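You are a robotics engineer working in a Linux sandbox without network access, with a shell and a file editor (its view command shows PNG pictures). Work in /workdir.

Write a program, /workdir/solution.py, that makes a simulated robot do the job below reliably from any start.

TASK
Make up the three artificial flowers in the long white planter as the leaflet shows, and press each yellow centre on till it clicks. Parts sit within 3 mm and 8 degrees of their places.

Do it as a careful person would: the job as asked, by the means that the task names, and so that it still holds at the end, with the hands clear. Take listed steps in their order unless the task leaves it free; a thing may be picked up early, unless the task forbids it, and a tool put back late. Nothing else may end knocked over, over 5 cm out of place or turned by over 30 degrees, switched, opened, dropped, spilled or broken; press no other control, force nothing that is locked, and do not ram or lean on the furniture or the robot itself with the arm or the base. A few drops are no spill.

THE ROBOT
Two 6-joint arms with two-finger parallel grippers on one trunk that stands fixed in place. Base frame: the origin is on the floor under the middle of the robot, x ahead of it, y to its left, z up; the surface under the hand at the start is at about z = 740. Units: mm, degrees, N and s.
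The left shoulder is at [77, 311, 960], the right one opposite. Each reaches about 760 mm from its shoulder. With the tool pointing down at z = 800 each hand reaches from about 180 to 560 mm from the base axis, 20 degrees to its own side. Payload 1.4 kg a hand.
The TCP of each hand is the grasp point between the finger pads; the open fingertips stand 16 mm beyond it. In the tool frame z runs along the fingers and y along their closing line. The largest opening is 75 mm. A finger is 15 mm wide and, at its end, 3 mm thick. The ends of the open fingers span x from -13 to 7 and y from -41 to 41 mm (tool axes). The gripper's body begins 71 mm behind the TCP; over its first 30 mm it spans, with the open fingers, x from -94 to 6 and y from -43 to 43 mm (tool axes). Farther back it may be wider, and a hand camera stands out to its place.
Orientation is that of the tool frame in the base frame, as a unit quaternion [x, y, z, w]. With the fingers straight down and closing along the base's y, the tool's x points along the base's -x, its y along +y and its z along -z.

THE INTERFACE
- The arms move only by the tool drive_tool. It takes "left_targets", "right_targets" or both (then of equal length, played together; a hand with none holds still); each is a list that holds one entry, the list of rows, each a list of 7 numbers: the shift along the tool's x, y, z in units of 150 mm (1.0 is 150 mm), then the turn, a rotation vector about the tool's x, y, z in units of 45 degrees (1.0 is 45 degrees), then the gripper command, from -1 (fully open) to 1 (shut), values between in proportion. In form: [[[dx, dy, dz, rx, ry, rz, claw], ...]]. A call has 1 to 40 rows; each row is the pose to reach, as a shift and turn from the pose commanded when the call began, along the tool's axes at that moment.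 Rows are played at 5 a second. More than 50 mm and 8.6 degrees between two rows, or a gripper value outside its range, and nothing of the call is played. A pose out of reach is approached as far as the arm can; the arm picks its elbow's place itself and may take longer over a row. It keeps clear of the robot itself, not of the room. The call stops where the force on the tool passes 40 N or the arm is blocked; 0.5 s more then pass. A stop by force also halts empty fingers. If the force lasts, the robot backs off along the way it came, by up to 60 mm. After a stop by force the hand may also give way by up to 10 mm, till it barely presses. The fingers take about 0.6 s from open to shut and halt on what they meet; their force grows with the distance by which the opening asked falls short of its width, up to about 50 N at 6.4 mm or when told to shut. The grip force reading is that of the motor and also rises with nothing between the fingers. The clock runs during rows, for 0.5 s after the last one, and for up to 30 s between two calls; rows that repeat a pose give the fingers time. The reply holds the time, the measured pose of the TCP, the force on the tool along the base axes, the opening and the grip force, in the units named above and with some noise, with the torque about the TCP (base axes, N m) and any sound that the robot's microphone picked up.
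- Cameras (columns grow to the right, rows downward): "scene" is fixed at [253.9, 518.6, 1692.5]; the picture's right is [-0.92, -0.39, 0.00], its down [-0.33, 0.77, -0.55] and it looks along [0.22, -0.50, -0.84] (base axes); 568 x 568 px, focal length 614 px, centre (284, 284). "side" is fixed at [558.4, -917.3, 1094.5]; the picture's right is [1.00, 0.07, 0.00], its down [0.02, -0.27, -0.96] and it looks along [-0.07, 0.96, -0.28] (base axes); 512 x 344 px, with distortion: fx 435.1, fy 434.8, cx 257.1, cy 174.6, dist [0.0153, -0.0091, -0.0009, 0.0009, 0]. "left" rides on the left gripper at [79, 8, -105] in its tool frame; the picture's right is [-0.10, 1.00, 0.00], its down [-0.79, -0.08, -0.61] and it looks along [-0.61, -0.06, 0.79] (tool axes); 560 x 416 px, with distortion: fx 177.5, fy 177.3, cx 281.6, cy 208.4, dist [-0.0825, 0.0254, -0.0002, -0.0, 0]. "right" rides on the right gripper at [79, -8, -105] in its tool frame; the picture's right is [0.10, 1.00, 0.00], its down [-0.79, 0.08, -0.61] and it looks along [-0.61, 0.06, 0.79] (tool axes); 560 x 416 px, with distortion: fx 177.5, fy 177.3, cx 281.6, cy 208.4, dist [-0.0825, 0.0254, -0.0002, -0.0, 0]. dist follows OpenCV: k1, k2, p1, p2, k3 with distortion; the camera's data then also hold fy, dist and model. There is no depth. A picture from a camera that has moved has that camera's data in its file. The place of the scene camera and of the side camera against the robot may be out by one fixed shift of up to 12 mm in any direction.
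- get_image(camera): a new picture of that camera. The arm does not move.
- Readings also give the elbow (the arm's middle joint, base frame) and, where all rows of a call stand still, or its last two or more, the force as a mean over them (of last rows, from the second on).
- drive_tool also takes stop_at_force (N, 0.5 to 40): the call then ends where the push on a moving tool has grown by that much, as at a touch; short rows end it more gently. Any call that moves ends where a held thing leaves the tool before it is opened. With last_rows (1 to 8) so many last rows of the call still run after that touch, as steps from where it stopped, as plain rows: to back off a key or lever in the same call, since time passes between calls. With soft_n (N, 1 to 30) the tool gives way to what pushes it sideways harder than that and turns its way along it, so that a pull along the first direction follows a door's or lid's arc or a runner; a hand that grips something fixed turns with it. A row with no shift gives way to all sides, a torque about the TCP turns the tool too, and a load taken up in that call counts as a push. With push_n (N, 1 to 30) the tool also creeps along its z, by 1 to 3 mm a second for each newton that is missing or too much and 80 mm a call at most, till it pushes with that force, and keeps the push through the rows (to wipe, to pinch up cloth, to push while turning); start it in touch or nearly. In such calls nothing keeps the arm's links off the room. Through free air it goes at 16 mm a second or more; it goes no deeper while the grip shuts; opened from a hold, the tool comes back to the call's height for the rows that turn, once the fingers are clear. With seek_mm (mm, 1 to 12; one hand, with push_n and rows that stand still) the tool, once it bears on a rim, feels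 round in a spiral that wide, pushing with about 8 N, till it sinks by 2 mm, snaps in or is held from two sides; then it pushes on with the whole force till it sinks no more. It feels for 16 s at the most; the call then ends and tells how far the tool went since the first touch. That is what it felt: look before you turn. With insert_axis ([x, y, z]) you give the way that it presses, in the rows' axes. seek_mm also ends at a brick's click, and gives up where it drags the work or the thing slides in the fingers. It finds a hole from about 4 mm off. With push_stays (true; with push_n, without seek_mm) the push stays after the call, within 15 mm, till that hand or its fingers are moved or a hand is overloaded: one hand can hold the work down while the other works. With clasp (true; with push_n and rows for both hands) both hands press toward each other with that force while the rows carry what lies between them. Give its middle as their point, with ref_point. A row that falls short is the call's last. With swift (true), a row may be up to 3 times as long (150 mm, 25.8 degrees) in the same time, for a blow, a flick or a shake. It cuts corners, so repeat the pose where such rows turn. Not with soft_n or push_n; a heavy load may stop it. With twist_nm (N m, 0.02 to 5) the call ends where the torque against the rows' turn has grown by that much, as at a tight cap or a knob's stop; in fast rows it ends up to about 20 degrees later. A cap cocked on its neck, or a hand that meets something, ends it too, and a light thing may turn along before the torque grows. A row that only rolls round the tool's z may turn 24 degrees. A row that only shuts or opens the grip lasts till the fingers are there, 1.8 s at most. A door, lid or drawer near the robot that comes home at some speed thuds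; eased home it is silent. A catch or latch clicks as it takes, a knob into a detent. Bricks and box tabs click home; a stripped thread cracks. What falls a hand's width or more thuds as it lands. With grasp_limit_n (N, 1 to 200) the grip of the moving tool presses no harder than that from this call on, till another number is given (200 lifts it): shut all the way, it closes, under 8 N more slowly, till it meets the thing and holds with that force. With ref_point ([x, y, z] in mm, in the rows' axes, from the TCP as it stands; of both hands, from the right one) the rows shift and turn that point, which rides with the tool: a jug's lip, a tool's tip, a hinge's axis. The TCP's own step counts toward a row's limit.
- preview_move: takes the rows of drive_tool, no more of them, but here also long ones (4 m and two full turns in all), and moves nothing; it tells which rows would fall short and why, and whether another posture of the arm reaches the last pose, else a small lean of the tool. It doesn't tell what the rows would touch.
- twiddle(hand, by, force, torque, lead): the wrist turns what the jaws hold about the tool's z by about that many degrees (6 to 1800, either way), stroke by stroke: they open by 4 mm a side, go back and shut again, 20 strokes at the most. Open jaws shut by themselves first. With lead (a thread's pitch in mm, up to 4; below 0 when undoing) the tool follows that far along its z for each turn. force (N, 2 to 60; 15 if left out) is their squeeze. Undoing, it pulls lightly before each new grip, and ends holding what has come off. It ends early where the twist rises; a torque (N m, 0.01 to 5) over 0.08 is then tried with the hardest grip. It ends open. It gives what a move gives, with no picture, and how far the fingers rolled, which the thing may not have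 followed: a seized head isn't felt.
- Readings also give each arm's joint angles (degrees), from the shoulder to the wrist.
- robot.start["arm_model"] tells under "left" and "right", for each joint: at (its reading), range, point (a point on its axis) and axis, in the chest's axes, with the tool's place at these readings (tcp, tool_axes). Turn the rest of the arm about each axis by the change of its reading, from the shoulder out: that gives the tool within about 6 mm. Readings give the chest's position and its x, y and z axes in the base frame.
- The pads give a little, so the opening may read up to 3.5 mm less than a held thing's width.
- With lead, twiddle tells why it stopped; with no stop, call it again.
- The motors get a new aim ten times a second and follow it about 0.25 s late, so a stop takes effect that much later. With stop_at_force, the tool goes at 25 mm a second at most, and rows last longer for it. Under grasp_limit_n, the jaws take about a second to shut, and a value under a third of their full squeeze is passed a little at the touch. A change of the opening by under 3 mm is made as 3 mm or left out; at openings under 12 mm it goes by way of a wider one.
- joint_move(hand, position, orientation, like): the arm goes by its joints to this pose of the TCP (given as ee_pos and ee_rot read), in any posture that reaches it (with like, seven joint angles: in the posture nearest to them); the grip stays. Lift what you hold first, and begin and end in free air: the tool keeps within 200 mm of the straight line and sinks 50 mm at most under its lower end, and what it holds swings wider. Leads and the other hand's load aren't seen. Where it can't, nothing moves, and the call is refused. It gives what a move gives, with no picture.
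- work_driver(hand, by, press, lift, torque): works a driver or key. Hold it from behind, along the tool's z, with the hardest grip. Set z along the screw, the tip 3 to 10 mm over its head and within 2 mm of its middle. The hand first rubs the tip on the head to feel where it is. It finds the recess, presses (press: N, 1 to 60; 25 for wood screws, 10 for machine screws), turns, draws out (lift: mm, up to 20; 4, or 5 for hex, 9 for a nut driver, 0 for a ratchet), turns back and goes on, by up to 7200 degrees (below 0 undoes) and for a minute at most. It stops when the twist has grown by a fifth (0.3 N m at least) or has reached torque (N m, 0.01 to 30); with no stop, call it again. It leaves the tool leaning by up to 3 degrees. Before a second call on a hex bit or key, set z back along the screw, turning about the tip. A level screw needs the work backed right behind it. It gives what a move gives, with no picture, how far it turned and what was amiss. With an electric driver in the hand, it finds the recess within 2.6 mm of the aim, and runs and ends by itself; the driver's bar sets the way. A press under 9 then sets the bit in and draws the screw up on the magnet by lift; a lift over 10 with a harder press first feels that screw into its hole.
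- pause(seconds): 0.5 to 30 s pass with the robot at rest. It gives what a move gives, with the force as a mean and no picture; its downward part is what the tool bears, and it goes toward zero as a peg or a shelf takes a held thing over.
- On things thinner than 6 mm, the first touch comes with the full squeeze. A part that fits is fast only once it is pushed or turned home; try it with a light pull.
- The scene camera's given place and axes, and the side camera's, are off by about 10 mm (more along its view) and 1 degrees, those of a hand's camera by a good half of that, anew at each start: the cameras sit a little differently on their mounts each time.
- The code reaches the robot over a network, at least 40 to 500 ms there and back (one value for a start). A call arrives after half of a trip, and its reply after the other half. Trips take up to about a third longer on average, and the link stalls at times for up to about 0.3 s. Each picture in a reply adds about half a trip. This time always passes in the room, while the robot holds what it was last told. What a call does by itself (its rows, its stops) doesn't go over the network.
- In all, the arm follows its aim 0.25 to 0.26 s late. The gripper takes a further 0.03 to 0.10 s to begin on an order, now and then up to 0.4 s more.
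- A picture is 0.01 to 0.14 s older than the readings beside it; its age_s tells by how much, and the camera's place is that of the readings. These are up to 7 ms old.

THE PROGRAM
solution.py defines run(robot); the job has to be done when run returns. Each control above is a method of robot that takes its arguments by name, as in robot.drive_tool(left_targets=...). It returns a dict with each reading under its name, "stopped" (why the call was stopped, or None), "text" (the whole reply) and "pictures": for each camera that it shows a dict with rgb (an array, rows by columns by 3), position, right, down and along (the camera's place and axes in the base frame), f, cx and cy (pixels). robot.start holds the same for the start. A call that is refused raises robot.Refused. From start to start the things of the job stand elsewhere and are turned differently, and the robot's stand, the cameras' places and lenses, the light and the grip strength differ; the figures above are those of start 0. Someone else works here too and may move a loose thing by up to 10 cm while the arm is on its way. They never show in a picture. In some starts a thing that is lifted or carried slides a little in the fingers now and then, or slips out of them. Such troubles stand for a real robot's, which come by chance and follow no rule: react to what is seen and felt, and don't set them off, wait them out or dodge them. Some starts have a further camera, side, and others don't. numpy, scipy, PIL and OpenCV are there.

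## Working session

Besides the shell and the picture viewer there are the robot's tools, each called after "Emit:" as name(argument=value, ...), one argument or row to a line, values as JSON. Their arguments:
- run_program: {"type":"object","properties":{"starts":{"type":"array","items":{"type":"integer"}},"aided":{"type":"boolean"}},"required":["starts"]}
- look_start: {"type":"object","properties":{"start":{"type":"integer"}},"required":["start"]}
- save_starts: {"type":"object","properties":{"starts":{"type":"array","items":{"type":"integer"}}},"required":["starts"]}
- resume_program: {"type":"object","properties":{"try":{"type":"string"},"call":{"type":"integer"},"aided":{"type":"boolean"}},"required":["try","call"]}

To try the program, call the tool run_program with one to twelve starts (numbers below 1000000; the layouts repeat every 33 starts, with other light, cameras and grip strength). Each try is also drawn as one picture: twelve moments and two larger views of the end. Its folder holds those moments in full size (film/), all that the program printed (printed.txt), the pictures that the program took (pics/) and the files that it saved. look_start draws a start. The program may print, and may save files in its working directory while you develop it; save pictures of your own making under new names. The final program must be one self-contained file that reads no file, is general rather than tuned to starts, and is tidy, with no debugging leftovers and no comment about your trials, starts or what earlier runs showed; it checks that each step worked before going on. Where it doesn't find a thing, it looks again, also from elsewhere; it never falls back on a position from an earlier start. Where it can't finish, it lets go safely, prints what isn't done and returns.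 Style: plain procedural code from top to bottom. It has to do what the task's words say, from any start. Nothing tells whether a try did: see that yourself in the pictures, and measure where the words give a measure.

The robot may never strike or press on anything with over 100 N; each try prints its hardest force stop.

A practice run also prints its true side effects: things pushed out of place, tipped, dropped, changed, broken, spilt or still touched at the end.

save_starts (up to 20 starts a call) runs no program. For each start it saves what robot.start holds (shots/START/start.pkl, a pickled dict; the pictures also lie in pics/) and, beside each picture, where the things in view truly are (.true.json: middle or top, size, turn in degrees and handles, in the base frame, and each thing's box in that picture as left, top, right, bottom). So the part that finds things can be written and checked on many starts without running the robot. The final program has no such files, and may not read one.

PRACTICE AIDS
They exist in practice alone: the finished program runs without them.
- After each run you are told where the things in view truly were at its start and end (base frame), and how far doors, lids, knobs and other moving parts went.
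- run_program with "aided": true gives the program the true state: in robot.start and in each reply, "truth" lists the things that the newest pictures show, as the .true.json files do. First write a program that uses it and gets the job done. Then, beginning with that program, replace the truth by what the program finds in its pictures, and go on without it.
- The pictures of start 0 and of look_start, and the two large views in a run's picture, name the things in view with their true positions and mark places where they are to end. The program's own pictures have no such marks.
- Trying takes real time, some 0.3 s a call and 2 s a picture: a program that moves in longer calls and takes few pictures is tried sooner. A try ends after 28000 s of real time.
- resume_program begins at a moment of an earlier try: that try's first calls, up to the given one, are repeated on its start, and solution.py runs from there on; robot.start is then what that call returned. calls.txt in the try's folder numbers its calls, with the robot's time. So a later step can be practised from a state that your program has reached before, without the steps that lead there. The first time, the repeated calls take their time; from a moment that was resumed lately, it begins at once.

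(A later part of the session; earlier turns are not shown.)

Emit:
run_program(
  starts=[180,181,182,183,184,185,186,187,188,189,190,191],
  aided=true,
)

```text
start 180: the program ran to its end; ended at 1118 s after 706 calls; force stops 0; side effects: none; picture: runs/044_start180/film.png
truly, at the start (base frame, mm): flower planter middle [535.0, -44.0, 770.0], turned -93.0 degrees; flower stem middle [610.0, 391.0, 819.0], turned 106.0 degrees; leaf collar middle [543.0, 372.0, 772.0], turned 16.0 degrees; large petal ring middle [583.0, -322.0, 756.0], turned 88.0 degrees; small petal ring middle [496.0, -391.0, 757.0], turned 88.0 degrees; flower stem middle [629.0, 324.0, 819.0], turned 106.0 degrees; leaf collar middle [562.0, 305.0, 772.0], turned 16.0 degrees; large petal ring middle [581.0, -392.0, 756.0], turned 88.0 degrees; small petal ring middle [499.0, -251.0, 757.0], turned 88.0 degrees; flower stem middle [648.0, 257.0, 819.0], turned 106.0 degrees; leaf collar middle [581.0, 237.0, 772.0], turned 16.0 degrees; large petal ring middle [584.0, -252.0, 756.0], turned 88.0 degrees; small petal ring middle [498.0, -321.0, 757.0], turned 88.0 degrees; flower centre middle [477.0, 354.0, 770.0], turned 106.0 degrees; flower centre middle [496.0, 286.0, 770.0], turned 106.0 degrees; flower centre middle [516.0, 219.0, 770.0], turned 106.0 degrees
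truly, at the end (base frame, mm): flower planter middle [535.0, -45.0, 770.0], turned -92.0 degrees; flower stem middle [538.0, 25.0, 829.0], turned 69.0 degrees; leaf collar middle [538.0, 25.0, 839.0], turned -2.0 degrees; large petal ring middle [537.0, 25.0, 887.0], turned 113.0 degrees; small petal ring middle [532.0, -115.0, 897.0], turned 147.0 degrees; flower stem middle [535.0, -45.0, 849.0], turned 69.0 degrees; leaf collar middle [534.0, -44.0, 859.0], turned -57.0 degrees; large petal ring middle [534.0, -44.0, 907.0], turned 113.0 degrees; small petal ring middle [534.0, -45.0, 917.0], turned 85.0 degrees; flower stem middle [532.0, -115.0, 829.0], turned 69.0 degrees; leaf collar middle [532.0, -114.0, 839.0], turned -1.0 degrees; large petal ring middle [532.0, -114.0, 887.0], turned 114.0 degrees; small petal ring middle [538.0, 25.0, 897.0], turned 147.0 degrees; flower centre middle [538.0, 25.0, 906.0], turned 61.0 degrees; flower centre middle [535.0, -45.0, 926.0], turned 56.0 degrees; flower centre middle [532.0, -115.0, 906.0], turned 51.0 degrees

start 181: the program ran to its end; ended at 1128 s after 796 calls; force stops 0; side effects: none; picture: runs/044_start181/film.png
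truly, at the start (base frame, mm): flower planter middle [553.0, -60.0, 770.0], turned -81.0 degrees; flower stem middle [647.0, 339.0, 819.0], turned 92.0 degrees; leaf collar middle [577.0, 337.0, 772.0], turned 2.0 degrees; large petal ring middle [567.0, -315.0, 756.0], turned 91.0 degrees; small petal ring middle [484.0, -388.0, 757.0], turned 91.0 degrees; flower stem middle [649.0, 269.0, 819.0], turned 92.0 degrees; leaf collar middle [579.0, 267.0, 772.0], turned 2.0 degrees; large petal ring middle [569.0, -385.0, 756.0], turned 91.0 degrees; small petal ring middle [481.0, -248.0, 757.0], turned 91.0 degrees; flower stem middle [651.0, 199.0, 819.0], turned 92.0 degrees; leaf collar middle [581.0, 197.0, 772.0], turned 2.0 degrees; large petal ring middle [566.0, -245.0, 756.0], turned 91.0 degrees; small petal ring middle [482.0, -318.0, 757.0], turned 91.0 degrees; flower centre middle [509.0, 336.0, 770.0], turned 92.0 degrees; flower centre middle [511.0, 266.0, 770.0], turned 92.0 degrees; flower centre middle [513.0, 196.0, 770.0], turned 92.0 degrees
truly, at the end (base frame, mm): flower planter middle [554.0, -60.0, 770.0], turned -81.0 degrees; flower stem middle [544.0, 9.0, 829.0], turned 53.0 degrees; leaf collar middle [544.0, 9.0, 839.0], turned 10.0 degrees; large petal ring middle [544.0, 9.0, 887.0], turned 125.0 degrees; small petal ring middle [564.0, -129.0, 897.0], turned 158.0 degrees; flower stem middle [555.0, -63.0, 850.0], turned 59.0 degrees; leaf collar middle [555.0, -63.0, 859.0], turned -46.0 degrees; large petal ring middle [556.0, -65.0, 907.0], turned 122.0 degrees; small petal ring middle [557.0, -66.0, 917.0], turned 98.0 degrees; flower stem middle [564.0, -129.0, 829.0], turned 65.0 degrees; leaf collar middle [564.0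, -129.0, 839.0], turned 10.0 degrees; large petal ring middle [563.0, -129.0, 887.0], turned 125.0 degrees; small petal ring middle [543.0, 9.0, 897.0], turned 159.0 degrees; flower centre middle [544.0, 9.0, 906.0], turned 57.0 degrees; flower centre middle [557.0, -66.0, 926.0], turned 53.0 degrees; flower centre middle [564.0, -129.0, 906.0], turned 49.0 degrees

start 182: the program ran to its end; ended at 874 s after 744 calls; force stops 0; side effects: none; picture: runs/044_start182/film.png
truly, at the start (base frame, mm): flower planter middle [542.0, -44.0, 770.0], turned -81.0 degrees; flower stem middle [623.0, 371.0, 819.0], turned 79.0 degrees; leaf collar middle [554.0, 384.0, 772.0], turned -11.0 degrees; large petal ring middle [585.0, -309.0, 756.0], turned 90.0 degrees; small petal ring middle [500.0, -380.0, 757.0], turned 90.0 degrees; flower stem middle [610.0, 302.0, 819.0], turned 79.0 degrees; leaf collar middle [541.0, 315.0, 772.0], turned -11.0 degrees; large petal ring middle [585.0, -379.0, 756.0], turned 90.0 degrees; small petal ring middle [500.0, -240.0, 757.0], turned 90.0 degrees; flower stem middle [596.0, 233.0, 819.0], turned 79.0 degrees; leaf collar middle [528.0, 246.0, 772.0], turned -11.0 degrees; large petal ring middle [585.0, -239.0, 756.0], turned 90.0 degrees; small petal ring middle [500.0, -310.0, 757.0], turned 90.0 degrees; flower centre middle [487.0, 397.0, 770.0], turned 79.0 degrees; flower centre middle [474.0, 328.0, 770.0], turned 79.0 degrees; flower centre middle [461.0, 259.0, 770.0], turned 79.0 degrees
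truly, at the end (base frame, mm): flower planter middle [542.0, -44.0, 770.0], turned -81.0 degrees; flower stem middle [531.0, 25.0, 829.0], turned 41.0 degrees; leaf collar middle [531.0, 25.0, 839.0], turned 10.0 degrees; large petal ring middle [531.0, 25.0, 887.0], turned 125.0 degrees; small petal ring middle [553.0, -114.0, 897.0], turned 158.0 degrees; flower stem middle [542.0, -44.0, 849.0], turned 42.0 degrees; leaf collar middle [542.0, -44.0, 859.0], turned -45.0 degrees; large petal ring middle [542.0, -44.0, 907.0], turned 126.0 degrees; small petal ring middle [542.0, -44.0, 917.0], turned 100.0 degrees; flower stem middle [553.0, -114.0, 829.0], turned 35.0 degrees; leaf collar middle [554.0, -113.0, 839.0], turned 10.0 degrees; large petal ring middle [552.0, -113.0, 887.0], turned 125.0 degrees; small petal ring middle [531.0, 25.0, 897.0], turned 158.0 degrees; flower centre middle [531.0, 25.0, 906.0], turned 58.0 degrees; flower centre middle [542.0, -44.0, 926.0], turned 55.0 degrees; flower centre middle [553.0, -114.0, 906.0], turned 50.0 degrees

start 183: the program ran to its end; ended at 1007 s after 720 calls; force stops 0; side effects: none; picture: runs/044_start183/film.png
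truly, at the start (base frame, mm): flower planter middle [540.0, -60.0, 770.0], turned -81.0 degrees; flower stem middle [628.0, 358.0, 819.0], turned 102.0 degrees; leaf collar middle [559.0, 344.0, 772.0], turned 12.0 degrees; large petal ring middle [581.0, -313.0, 756.0], turned 89.0 degrees; small petal ring middle [494.0, -382.0, 757.0], turned 89.0 degrees; flower stem middle [642.0, 290.0, 819.0], turned 102.0 degrees; leaf collar middle [573.0, 275.0, 772.0], turned 12.0 degrees; large petal ring middle [579.0, -383.0, 756.0], turned 89.0 degrees; small petal ring middle [497.0, -242.0, 757.0], turned 89.0 degrees; flower stem middle [656.0, 221.0, 819.0], turned 102.0 degrees; leaf collar middle [587.0, 207.0, 772.0], turned 12.0 degrees; large petal ring middle [582.0, -243.0, 756.0], turned 89.0 degrees; small petal ring middle [496.0, -312.0, 757.0], turned 89.0 degrees; flower centre middle [492.0, 330.0, 770.0], turned 102.0 degrees; flower centre middle [507.0, 262.0, 770.0], turned 102.0 degrees; flower centre middle [521.0, 193.0, 770.0], turned 102.0 degrees
truly, at the end (base frame, mm): flower planter middle [541.0, -60.0, 770.0], turned -81.0 degrees; flower stem middle [530.0, 9.0, 829.0], turned 62.0 degrees; leaf collar middle [530.0, 9.0, 839.0], turned 7.0 degrees; large petal ring middle [529.0, 10.0, 887.0], turned 124.0 degrees; small petal ring middle [552.0, -129.0, 897.0], turned 159.0 degrees; flower stem middle [540.0, -60.0, 849.0], turned 65.0 degrees; leaf collar middle [541.0, -60.0, 859.0], turned -46.0 degrees; large petal ring middle [540.0, -59.0, 907.0], turned 125.0 degrees; small petal ring middle [541.0, -60.0, 917.0], turned 99.0 degrees; flower stem middle [551.0, -129.0, 829.0], turned 69.0 degrees; leaf collar middle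 [552.0, -129.0, 839.0], turned 9.0 degrees; large petal ring middle [551.0, -129.0, 887.0], turned 124.0 degrees; small petal ring middle [530.0, 9.0, 897.0], turned 158.0 degrees; flower centre middle [530.0, 9.0, 906.0], turned 57.0 degrees; flower centre middle [540.0, -60.0, 926.0], turned 54.0 degrees; flower centre middle [551.0, -129.0, 906.0], turned 49.0 degrees

start 184: the program ran to its end; ended at 881 s after 749 calls; force stops 0; side effects: none; picture: runs/044_start184/film.png
truly, at the start (base frame, mm): flower planter middle [541.0, -46.0, 770.0], turned -85.0 degrees; flower stem middle [630.0, 372.0, 819.0], turned 88.0 degrees; leaf collar middle [560.0, 374.0, 772.0], turned -2.0 degrees; large petal ring middle [553.0, -327.0, 756.0], turned 114.0 degrees; small petal ring middle [504.0, -426.0, 757.0], turned 114.0 degrees; flower stem middle [627.0, 302.0, 819.0], turned 88.0 degrees; leaf collar middle [557.0, 304.0, 772.0], turned -2.0 degrees; large petal ring middle [581.0, -391.0, 756.0], turned 114.0 degrees; small petal ring middle [448.0, -298.0, 757.0], turned 114.0 degrees; flower stem middle [625.0, 232.0, 819.0], turned 88.0 degrees; leaf collar middle [555.0, 234.0, 772.0], turned -2.0 degrees; large petal ring middle [525.0, -263.0, 756.0], turned 114.0 degrees; small petal ring middle [476.0, -362.0, 757.0], turned 114.0 degrees; flower centre middle [492.0, 376.0, 770.0], turned 88.0 degrees; flower centre middle [489.0, 306.0, 770.0], turned 88.0 degrees; flower centre middle [487.0, 236.0, 770.0], turned 88.0 degrees
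truly, at the end (base frame, mm): flower planter middle [541.0, -46.0, 770.0], turned -85.0 degrees; flower stem middle [535.0, 24.0, 829.0], turned 51.0 degrees; leaf collar middle [536.0, 24.0, 839.0], turned 6.0 degrees; large petal ring middle [535.0, 24.0, 887.0], turned 173.0 degrees; small petal ring middle [547.0, -115.0, 897.0], turned 154.0 degrees; flower stem middle [541.0, -45.0, 849.0], turned 53.0 degrees; leaf collar middle [541.0, -45.0, 859.0], turned -49.0 degrees; large petal ring middle [540.0, -46.0, 907.0], turned 175.0 degrees; small petal ring middle [541.0, -45.0, 917.0], turned 155.0 degrees; flower stem middle [547.0, -115.0, 829.0], turned 61.0 degrees; leaf collar middle [547.0, -115.0, 839.0], turned 8.0 degrees; large petal ring middle [546.0, -115.0, 887.0], turned 173.0 degrees; small petal ring middle [536.0, 24.0, 897.0], turned 153.0 degrees; flower centre middle [535.0, 24.0, 906.0], turned 59.0 degrees; flower centre middle [541.0, -45.0, 926.0], turned 55.0 degrees; flower centre middle [547.0, -115.0, 906.0], turned 51.0 degrees

start 185: the program ran to its end; ended at 962 s after 722 calls; force stops 0; side effects: none; picture: runs/044_start185/film.png
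truly, at the start (base frame, mm): flower planter middle [546.0, -30.0, 770.0], turned -97.0 degrees; flower stem middle [628.0, 342.0, 819.0], turned 94.0 degrees; leaf collar middle [558.0, 337.0, 772.0], turned 4.0 degrees; large petal ring middle [569.0, -319.0, 756.0], turned 89.0 degrees; small petal ring middle [483.0, -389.0, 757.0], turned 89.0 degrees; flower stem middle [632.0, 272.0, 819.0], turned 94.0 degrees; leaf collar middle [563.0, 268.0, 772.0], turned 4.0 degrees; large petal ring middle [568.0, -389.0, 756.0], turned 89.0 degrees; small petal ring middle [484.0, -249.0, 757.0], turned 89.0 degrees; flower stem middle [637.0, 202.0, 819.0], turned 94.0 degrees; leaf collar middle [567.0, 198.0, 772.0], turned 4.0 degrees; large petal ring middle [569.0, -249.0, 756.0], turned 89.0 degrees; small petal ring middle [484.0, -319.0, 757.0], turned 89.0 degrees; flower centre middle [490.0, 333.0, 770.0], turned 94.0 degrees; flower centre middle [495.0, 264.0, 770.0], turned 94.0 degrees; flower centre middle [499.0, 194.0, 770.0], turned 94.0 degrees
truly, at the end (base frame, mm): flower planter middle [546.0, -31.0, 770.0], turned -97.0 degrees; flower stem middle [555.0, 38.0, 829.0], turned 61.0 degrees; leaf collar middle [555.0, 39.0, 839.0], turned -8.0 degrees; large petal ring middle [554.0, 39.0, 887.0], turned 108.0 degrees; small petal ring middle [538.0, -100.0, 897.0], turned 143.0 degrees; flower stem middle [546.0, -31.0, 849.0], turned 65.0 degrees; leaf collar middle [546.0, -31.0, 859.0], turned -61.0 degrees; large petal ring middle [546.0, -31.0, 907.0], turned 109.0 degrees; small petal ring middle [546.0, -31.0, 917.0], turned 83.0 degrees; flower stem middle [538.0, -100.0, 829.0], turned 61.0 degrees; leaf collar middle [538.0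, -100.0, 839.0], turned -5.0 degrees; large petal ring middle [538.0, -100.0, 887.0], turned 109.0 degrees; small petal ring middle [554.0, 38.0, 897.0], turned 143.0 degrees; flower centre middle [555.0, 38.0, 906.0], turned 61.0 degrees; flower centre middle [546.0, -31.0, 926.0], turned 56.0 degrees; flower centre middle [538.0, -100.0, 906.0], turned 51.0 degrees

start 186: the program ran to its end; ended at 1009 s after 737 calls; force stops 0; side effects: none; picture: runs/044_start186/film.png
truly, at the start (base frame, mm): flower planter middle [523.0, -65.0, 770.0], turned -88.0 degrees; flower stem middle [614.0, 359.0, 819.0], turned 95.0 degrees; leaf collar middle [545.0, 352.0, 772.0], turned 5.0 degrees; large petal ring middle [585.0, -309.0, 756.0], turned 90.0 degrees; small petal ring middle [500.0, -380.0, 757.0], turned 90.0 degrees; flower stem middle [620.0, 289.0, 819.0], turned 95.0 degrees; leaf collar middle [551.0, 283.0, 772.0], turned 5.0 degrees; large petal ring middle [585.0, -379.0, 756.0], turned 90.0 degrees; small petal ring middle [500.0, -240.0, 757.0], turned 90.0 degrees; flower stem middle [626.0, 219.0, 819.0], turned 95.0 degrees; leaf collar middle [557.0, 213.0, 772.0], turned 5.0 degrees; large petal ring middle [585.0, -239.0, 756.0], turned 90.0 degrees; small petal ring middle [500.0, -310.0, 757.0], turned 90.0 degrees; flower centre middle [477.0, 347.0, 770.0], turned 95.0 degrees; flower centre middle [483.0, 277.0, 770.0], turned 95.0 degrees; flower centre middle [489.0, 207.0, 770.0], turned 95.0 degrees
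truly, at the end (base frame, mm): flower planter middle [523.0, -65.0, 770.0], turned -88.0 degrees; flower stem middle [521.0, 5.0, 829.0], turned 59.0 degrees; leaf collar middle [520.0, 5.0, 839.0], turned 5.0 degrees; large petal ring middle [520.0, 5.0, 887.0], turned 118.0 degrees; small petal ring middle [525.0, -135.0, 897.0], turned 151.0 degrees; flower stem middle [523.0, -65.0, 849.0], turned 59.0 degrees; leaf collar middle [523.0, -64.0, 859.0], turned -53.0 degrees; large petal ring middle [522.0, -64.0, 907.0], turned 118.0 degrees; small petal ring middle [523.0, -65.0, 917.0], turned 92.0 degrees; flower stem middle [525.0, -135.0, 829.0], turned 62.0 degrees; leaf collar middle [525.0, -135.0, 839.0], turned 1.0 degrees; large petal ring middle [525.0, -134.0, 887.0], turned 118.0 degrees; small petal ring middle [521.0, 4.0, 897.0], turned 149.0 degrees; flower centre middle [521.0, 5.0, 906.0], turned 57.0 degrees; flower centre middle [523.0, -65.0, 926.0], turned 53.0 degrees; flower centre middle [525.0, -135.0, 906.0], turned 48.0 degrees

start 187: the program ran to its end; ended at 932 s after 709 calls; force stops 0; side effects: none; picture: runs/044_start187/film.png
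truly, at the start (base frame, mm): flower planter middle [525.0, -56.0, 770.0], turned -89.0 degrees; flower stem middle [613.0, 399.0, 819.0], turned 96.0 degrees; leaf collar middle [544.0, 392.0, 772.0], turned 6.0 degrees; large petal ring middle [563.0, -321.0, 756.0], turned 92.0 degrees; small petal ring middle [480.0, -394.0, 757.0], turned 92.0 degrees; flower stem middle [620.0, 329.0, 819.0], turned 96.0 degrees; leaf collar middle [550.0, 322.0, 772.0], turned 6.0 degrees; large petal ring middle [565.0, -391.0, 756.0], turned 92.0 degrees; small petal ring middle [476.0, -254.0, 757.0], turned 92.0 degrees; flower stem middle [627.0, 259.0, 819.0], turned 96.0 degrees; leaf collar middle [557.0, 252.0, 772.0], turned 6.0 degrees; large petal ring middle [561.0, -251.0, 756.0], turned 92.0 degrees; small petal ring middle [478.0, -324.0, 757.0], turned 92.0 degrees; flower centre middle [476.0, 386.0, 770.0], turned 96.0 degrees; flower centre middle [483.0, 316.0, 770.0], turned 96.0 degrees; flower centre middle [489.0, 246.0, 770.0], turned 96.0 degrees
truly, at the end (base frame, mm): flower planter middle [525.0, -56.0, 770.0], turned -89.0 degrees; flower stem middle [524.0, 14.0, 829.0], turned 52.0 degrees; leaf collar middle [525.0, 14.0, 839.0], turned 2.0 degrees; large petal ring middle [524.0, 14.0, 887.0], turned 116.0 degrees; small petal ring middle [526.0, -126.0, 897.0], turned 149.0 degrees; flower stem middle [525.0, -55.0, 849.0], turned 56.0 degrees; leaf collar middle [525.0, -55.0, 859.0], turned -53.0 degrees; large petal ring middle [525.0, -55.0, 907.0], turned 116.0 degrees; small petal ring middle [525.0, -55.0, 917.0], turned 90.0 degrees; flower stem middle [527.0, -126.0, 829.0], turned 61.0 degrees; leaf collar middle [526.0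, -125.0, 839.0], turned 2.0 degrees; large petal ring middle [526.0, -125.0, 887.0], turned 117.0 degrees; small petal ring middle [524.0, 13.0, 897.0], turned 149.0 degrees; flower centre middle [524.0, 14.0, 906.0], turned 58.0 degrees; flower centre middle [525.0, -56.0, 926.0], turned 54.0 degrees; flower centre middle [526.0, -126.0, 906.0], turned 48.0 degrees

start 188: the program ran to its end; ended at 958 s after 746 calls; force stops 0; side effects: none; picture: runs/044_start188/film.png
truly, at the start (base frame, mm): flower planter middle [522.0, -36.0, 770.0], turned -92.0 degrees; flower stem middle [599.0, 347.0, 819.0], turned 100.0 degrees; leaf collar middle [530.0, 335.0, 772.0], turned 10.0 degrees; large petal ring middle [583.0, -318.0, 756.0], turned 89.0 degrees; small petal ring middle [496.0, -387.0, 757.0], turned 89.0 degrees; flower stem middle [610.0, 278.0, 819.0], turned 100.0 degrees; leaf collar middle [541.0, 266.0, 772.0], turned 10.0 degrees; large petal ring middle [581.0, -388.0, 756.0], turned 89.0 degrees; small petal ring middle [499.0, -247.0, 757.0], turned 89.0 degrees; flower stem middle [622.0, 209.0, 819.0], turned 100.0 degrees; leaf collar middle [553.0, 197.0, 772.0], turned 10.0 degrees; large petal ring middle [584.0, -248.0, 756.0], turned 89.0 degrees; small petal ring middle [498.0, -317.0, 757.0], turned 89.0 degrees; flower centre middle [463.0, 324.0, 770.0], turned 100.0 degrees; flower centre middle [474.0, 255.0, 770.0], turned 100.0 degrees; flower centre middle [486.0, 186.0, 770.0], turned 100.0 degrees
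truly, at the end (base frame, mm): flower planter middle [522.0, -37.0, 770.0], turned -92.0 degrees; flower stem middle [525.0, 33.0, 829.0], turned 63.0 degrees; leaf collar middle [525.0, 34.0, 839.0], turned -1.0 degrees; large petal ring middle [524.0, 34.0, 887.0], turned 113.0 degrees; small petal ring middle [520.0, -106.0, 897.0], turned 148.0 degrees; flower stem middle [522.0, -36.0, 849.0], turned 64.0 degrees; leaf collar middle [522.0, -36.0, 859.0], turned -56.0 degrees; large petal ring middle [521.0, -36.0, 907.0], turned 113.0 degrees; small petal ring middle [522.0, -37.0, 917.0], turned 88.0 degrees; flower stem middle [520.0, -106.0, 829.0], turned 62.0 degrees; leaf collar middle [520.0, -106.0, 839.0], turned -4.0 degrees; large petal ring middle [519.0, -106.0, 887.0], turned 114.0 degrees; small petal ring middle [524.0, 33.0, 897.0], turned 148.0 degrees; flower centre middle [525.0, 33.0, 906.0], turned 59.0 degrees; flower centre middle [522.0, -36.0, 926.0], turned 54.0 degrees; flower centre middle [520.0, -106.0, 906.0], turned 48.0 degrees

start 189: the program ran to its end; ended at 924 s after 772 calls; force stops 0; side effects: none; picture: runs/044_start189/film.png
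truly, at the start (base frame, mm): flower planter middle [543.0, -63.0, 770.0], turned -82.0 degrees; flower stem middle [624.0, 384.0, 819.0], turned 102.0 degrees; leaf collar middle [556.0, 369.0, 772.0], turned 12.0 degrees; large petal ring middle [562.0, -323.0, 756.0], turned 100.0 degrees; small petal ring middle [491.0, -408.0, 757.0], turned 100.0 degrees; flower stem middle [638.0, 315.0, 819.0], turned 102.0 degrees; leaf collar middle [570.0, 301.0, 772.0], turned 12.0 degrees; large petal ring middle [574.0, -392.0, 756.0], turned 100.0 degrees; small petal ring middle [466.0, -270.0, 757.0], turned 100.0 degrees; flower stem middle [652.0, 246.0, 819.0], turned 102.0 degrees; leaf collar middle [584.0, 232.0, 772.0], turned 12.0 degrees; large petal ring middle [550.0, -255.0, 756.0], turned 100.0 degrees; small petal ring middle [479.0, -339.0, 757.0], turned 100.0 degrees; flower centre middle [489.0, 356.0, 770.0], turned 102.0 degrees; flower centre middle [503.0, 287.0, 770.0], turned 102.0 degrees; flower centre middle [517.0, 219.0, 770.0], turned 102.0 degrees
truly, at the end (base frame, mm): flower planter middle [543.0, -63.0, 770.0], turned -82.0 degrees; flower stem middle [533.0, 6.0, 829.0], turned 64.0 degrees; leaf collar middle [533.0, 6.0, 839.0], turned 8.0 degrees; large petal ring middle [532.0, 6.0, 887.0], turned 124.0 degrees; small petal ring middle [551.0, -132.0, 897.0], turned 158.0 degrees; flower stem middle [542.0, -63.0, 849.0], turned 62.0 degrees; leaf collar middle [543.0, -63.0, 859.0], turned -47.0 degrees; large petal ring middle [541.0, -63.0, 907.0], turned 175.0 degrees; small petal ring middle [542.0, -63.0, 917.0], turned 157.0 degrees; flower stem middle [552.0, -132.0, 829.0], turned 63.0 degrees; leaf collar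 middle [552.0, -132.0, 839.0], turned 8.0 degrees; large petal ring middle [551.0, -132.0, 887.0], turned 123.0 degrees; small petal ring middle [533.0, 6.0, 897.0], turned 157.0 degrees; flower centre middle [533.0, 6.0, 906.0], turned 56.0 degrees; flower centre middle [542.0, -63.0, 926.0], turned 53.0 degrees; flower centre middle [552.0, -132.0, 906.0], turned 48.0 degrees

start 190: the program ran to its end; ended at 888 s after 745 calls; force stops 0; side effects: none; picture: runs/044_start190/film.png
truly, at the start (base frame, mm): flower planter middle [545.0, -41.0, 770.0], turned -91.0 degrees; flower stem middle [634.0, 330.0, 819.0], turned 69.0 degrees; leaf collar middle [568.0, 356.0, 772.0], turned -21.0 degrees; large petal ring middle [585.0, -309.0, 756.0], turned 90.0 degrees; small petal ring middle [500.0, -380.0, 757.0], turned 90.0 degrees; flower stem middle [608.0, 265.0, 819.0], turned 69.0 degrees; leaf collar middle [543.0, 290.0, 772.0], turned -21.0 degrees; large petal ring middle [585.0, -379.0, 756.0], turned 90.0 degrees; small petal ring middle [500.0, -240.0, 757.0], turned 90.0 degrees; flower stem middle [583.0, 200.0, 819.0], turned 69.0 degrees; leaf collar middle [518.0, 225.0, 772.0], turned -21.0 degrees; large petal ring middle [585.0, -239.0, 756.0], turned 90.0 degrees; small petal ring middle [500.0, -310.0, 757.0], turned 90.0 degrees; flower centre middle [505.0, 380.0, 770.0], turned 69.0 degrees; flower centre middle [480.0, 315.0, 770.0], turned 69.0 degrees; flower centre middle [454.0, 250.0, 770.0], turned 69.0 degrees
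truly, at the end (base frame, mm): flower planter middle [545.0, -41.0, 770.0], turned -91.0 degrees; flower stem middle [546.0, 29.0, 829.0], turned 37.0 degrees; leaf collar middle [546.0, 29.0, 839.0], turned 0.0 degrees; large petal ring middle [545.0, 30.0, 887.0], turned 115.0 degrees; small petal ring middle [543.0, -111.0, 897.0], turned 146.0 degrees; flower stem middle [544.0, -41.0, 849.0], turned 37.0 degrees; leaf collar middle [544.0, -40.0, 859.0], turned -55.0 degrees; large petal ring middle [544.0, -40.0, 907.0], turned 114.0 degrees; small petal ring middle [544.0, -41.0, 917.0], turned 89.0 degrees; flower stem middle [544.0, -111.0, 829.0], turned 36.0 degrees; leaf collar middle [543.0, -111.0, 839.0], turned 0.0 degrees; large petal ring middle [543.0, -110.0, 887.0], turned 114.0 degrees; small petal ring middle [546.0, 29.0, 897.0], turned 148.0 degrees; flower centre middle [546.0, 29.0, 906.0], turned 60.0 degrees; flower centre middle [544.0, -41.0, 926.0], turned 54.0 degrees; flower centre middle [543.0, -111.0, 906.0], turned 50.0 degrees

start 191: the program crashed; ended at 18 s after 11 calls; force stops 0; side effects: none; picture: runs/044_start191/film.png
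truly, at the start (base frame, mm): flower planter middle [536.0, -49.0, 770.0], turned -89.0 degrees; flower stem middle [665.0, 352.0, 819.0], turned 66.0 degrees; leaf collar middle [601.0, 381.0, 772.0], turned -24.0 degrees; large petal ring middle [568.0, -322.0, 756.0], turned 98.0 degrees; small petal ring middle [493.0, -404.0, 757.0], turned 98.0 degrees; flower stem middle [637.0, 288.0, 819.0], turned 66.0 degrees; leaf collar middle [573.0, 317.0, 772.0], turned -24.0 degrees; large petal ring middle [577.0, -392.0, 756.0], turned 98.0 degrees; small petal ring middle [475.0, -265.0, 757.0], turned 98.0 degrees; flower stem middle [608.0, 224.0, 819.0], turned 66.0 degrees; leaf collar middle [544.0, 253.0, 772.0], turned -24.0 degrees; large petal ring middle [559.0, -253.0, 756.0], turned 98.0 degrees; small petal ring middle [484.0, -334.0, 757.0], turned 98.0 degrees; flower centre middle [539.0, 409.0, 770.0], turned 66.0 degrees; flower centre middle [511.0, 345.0, 770.0], turned 66.0 degrees; flower centre middle [482.0, 281.0, 770.0], turned 66.0 degrees
truly, at the end (base frame, mm): flower planter middle [536.0, -49.0, 770.0], turned -89.0 degrees; flower stem middle [665.0, 352.0, 819.0], turned 66.0 degrees; leaf collar middle [601.0, 381.0, 772.0], turned -24.0 degrees; large petal ring middle [568.0, -322.0, 756.0], turned 98.0 degrees; small petal ring middle [493.0, -404.0, 757.0], turned 98.0 degrees; flower stem middle [637.0, 288.0, 819.0], turned 66.0 degrees; leaf collar middle [573.0, 317.0, 772.0], turned -24.0 degrees; large petal ring middle [577.0, -392.0, 756.0], turned 98.0 degrees; small petal ring middle [475.0, -265.0, 757.0], turned 98.0 degrees; flower stem middle [608.0, 224.0, 819.0], turned 66.0 degrees; leaf collar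 middle [544.0, 253.0, 772.0], turned -24.0 degrees; large petal ring middle [559.0, -253.0, 756.0], turned 98.0 degrees; small petal ring middle [484.0, -334.0, 757.0], turned 98.0 degrees; flower centre middle [539.0, 409.0, 770.0], turned 66.0 degrees; flower centre middle [511.0, 345.0, 770.0], turned 66.0 degrees; flower centre middle [482.0, 281.0, 770.0], turned 66.0 degrees
Traceback (most recent call last):
  File "solution.py", line 1430, in run
    def run(robot): whole(robot)
                    ~~~~~^^^^^^^
  File "solution.py", line 1418, in whole
    prepare(arm); print("mount", arm["state"][12:18]); survey(arm, "planter", board)
    ~~~~~~~^^^^^
  File "solution.py", line 867, in prepare
    raise Unfinished(f"the {arm['hand']} camera doesn't see its fingertips")
<run_path>.Unfinished: the left camera doesn't see its fingertips
```

```bash
cd /workdir && ls && wc -l src/* && cat tmp/sum2.py && cat tmp/blk.sh
```

```text
__pycache__
ck.sh
fin.sh
lib0.py
mk.sh
pics
runs
shots
solution.py
src
src_025
src_030
src_033
src_035
src_038
src_043
src_old
start0
tmp
    6 src/a0_head.py
  132 src/a_geom.py
   98 src/b_see.py
   55 src/c0_const.py
   63 src/d_move.py
  129 src/e_look.py
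  133 src/f_glide.py
  226 src/g_parts.py
  477 src/h_steps.py
   26 src/i_run.py
  116 src/x_dev.py
 1461 total
import sys,re,glob
for d in sorted(glob.glob(f'/workdir/runs/{sys.argv[1]}_start*')):
    out=[]; tag=''; worst=''
    for l in open(d+'/out.txt'):
        l=l.rstrip()
        if l.startswith('====='): tag=l.split()[1]
        m=re.match(r'\s+THREAD \S+ (\S+) sights (\d+)',l)
        if m and (m[1]=='None' or int(m[2])>11): out.append(f'{tag}[{m[1][:4]}/{m[2]}]')
        elif l.startswith('END'):
            t=l.split()[3]
            for n,a in re.findall(r'(\w+)\((.*?)\)',l):
                if n=='P': continue
                a=a.split(); bad=max(abs(int(x)) for x in a[:3])>2 or abs(int(a[2]))>0 or int(a[-1][1:])>1 or (len(a)>4 and abs(int(a[3][1:]))>4)
                if bad: out.append(f'{tag}:{n}({" ".join(a)})')
        elif re.search(r'UNFIN|PRESS False|MISS [1-9]\d|!!|Trace|Error|NOTE',l) and 'snap' not in l:
            out.append(tag+' '+re.sub(r'; the commanded pose.*one|drive_tool |stopped in |\.\d+| hand|NOTE ','',l.strip())[:90])
    print('##',d[-3:] if d[-4]=='t' else d.split('start')[1],tag,t,' | '.join(out))
awk "/^===== $3/,/^END $3|UNFINISHED/" /workdir/runs/$1_start$2/out.txt | grep -vE "CHECK|locate|=====" | sed 's/ stem(.*//; s/  */ /g; s/\[ /[/g; s/ \]/]/g' | cut -c1-${4:-130}
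```

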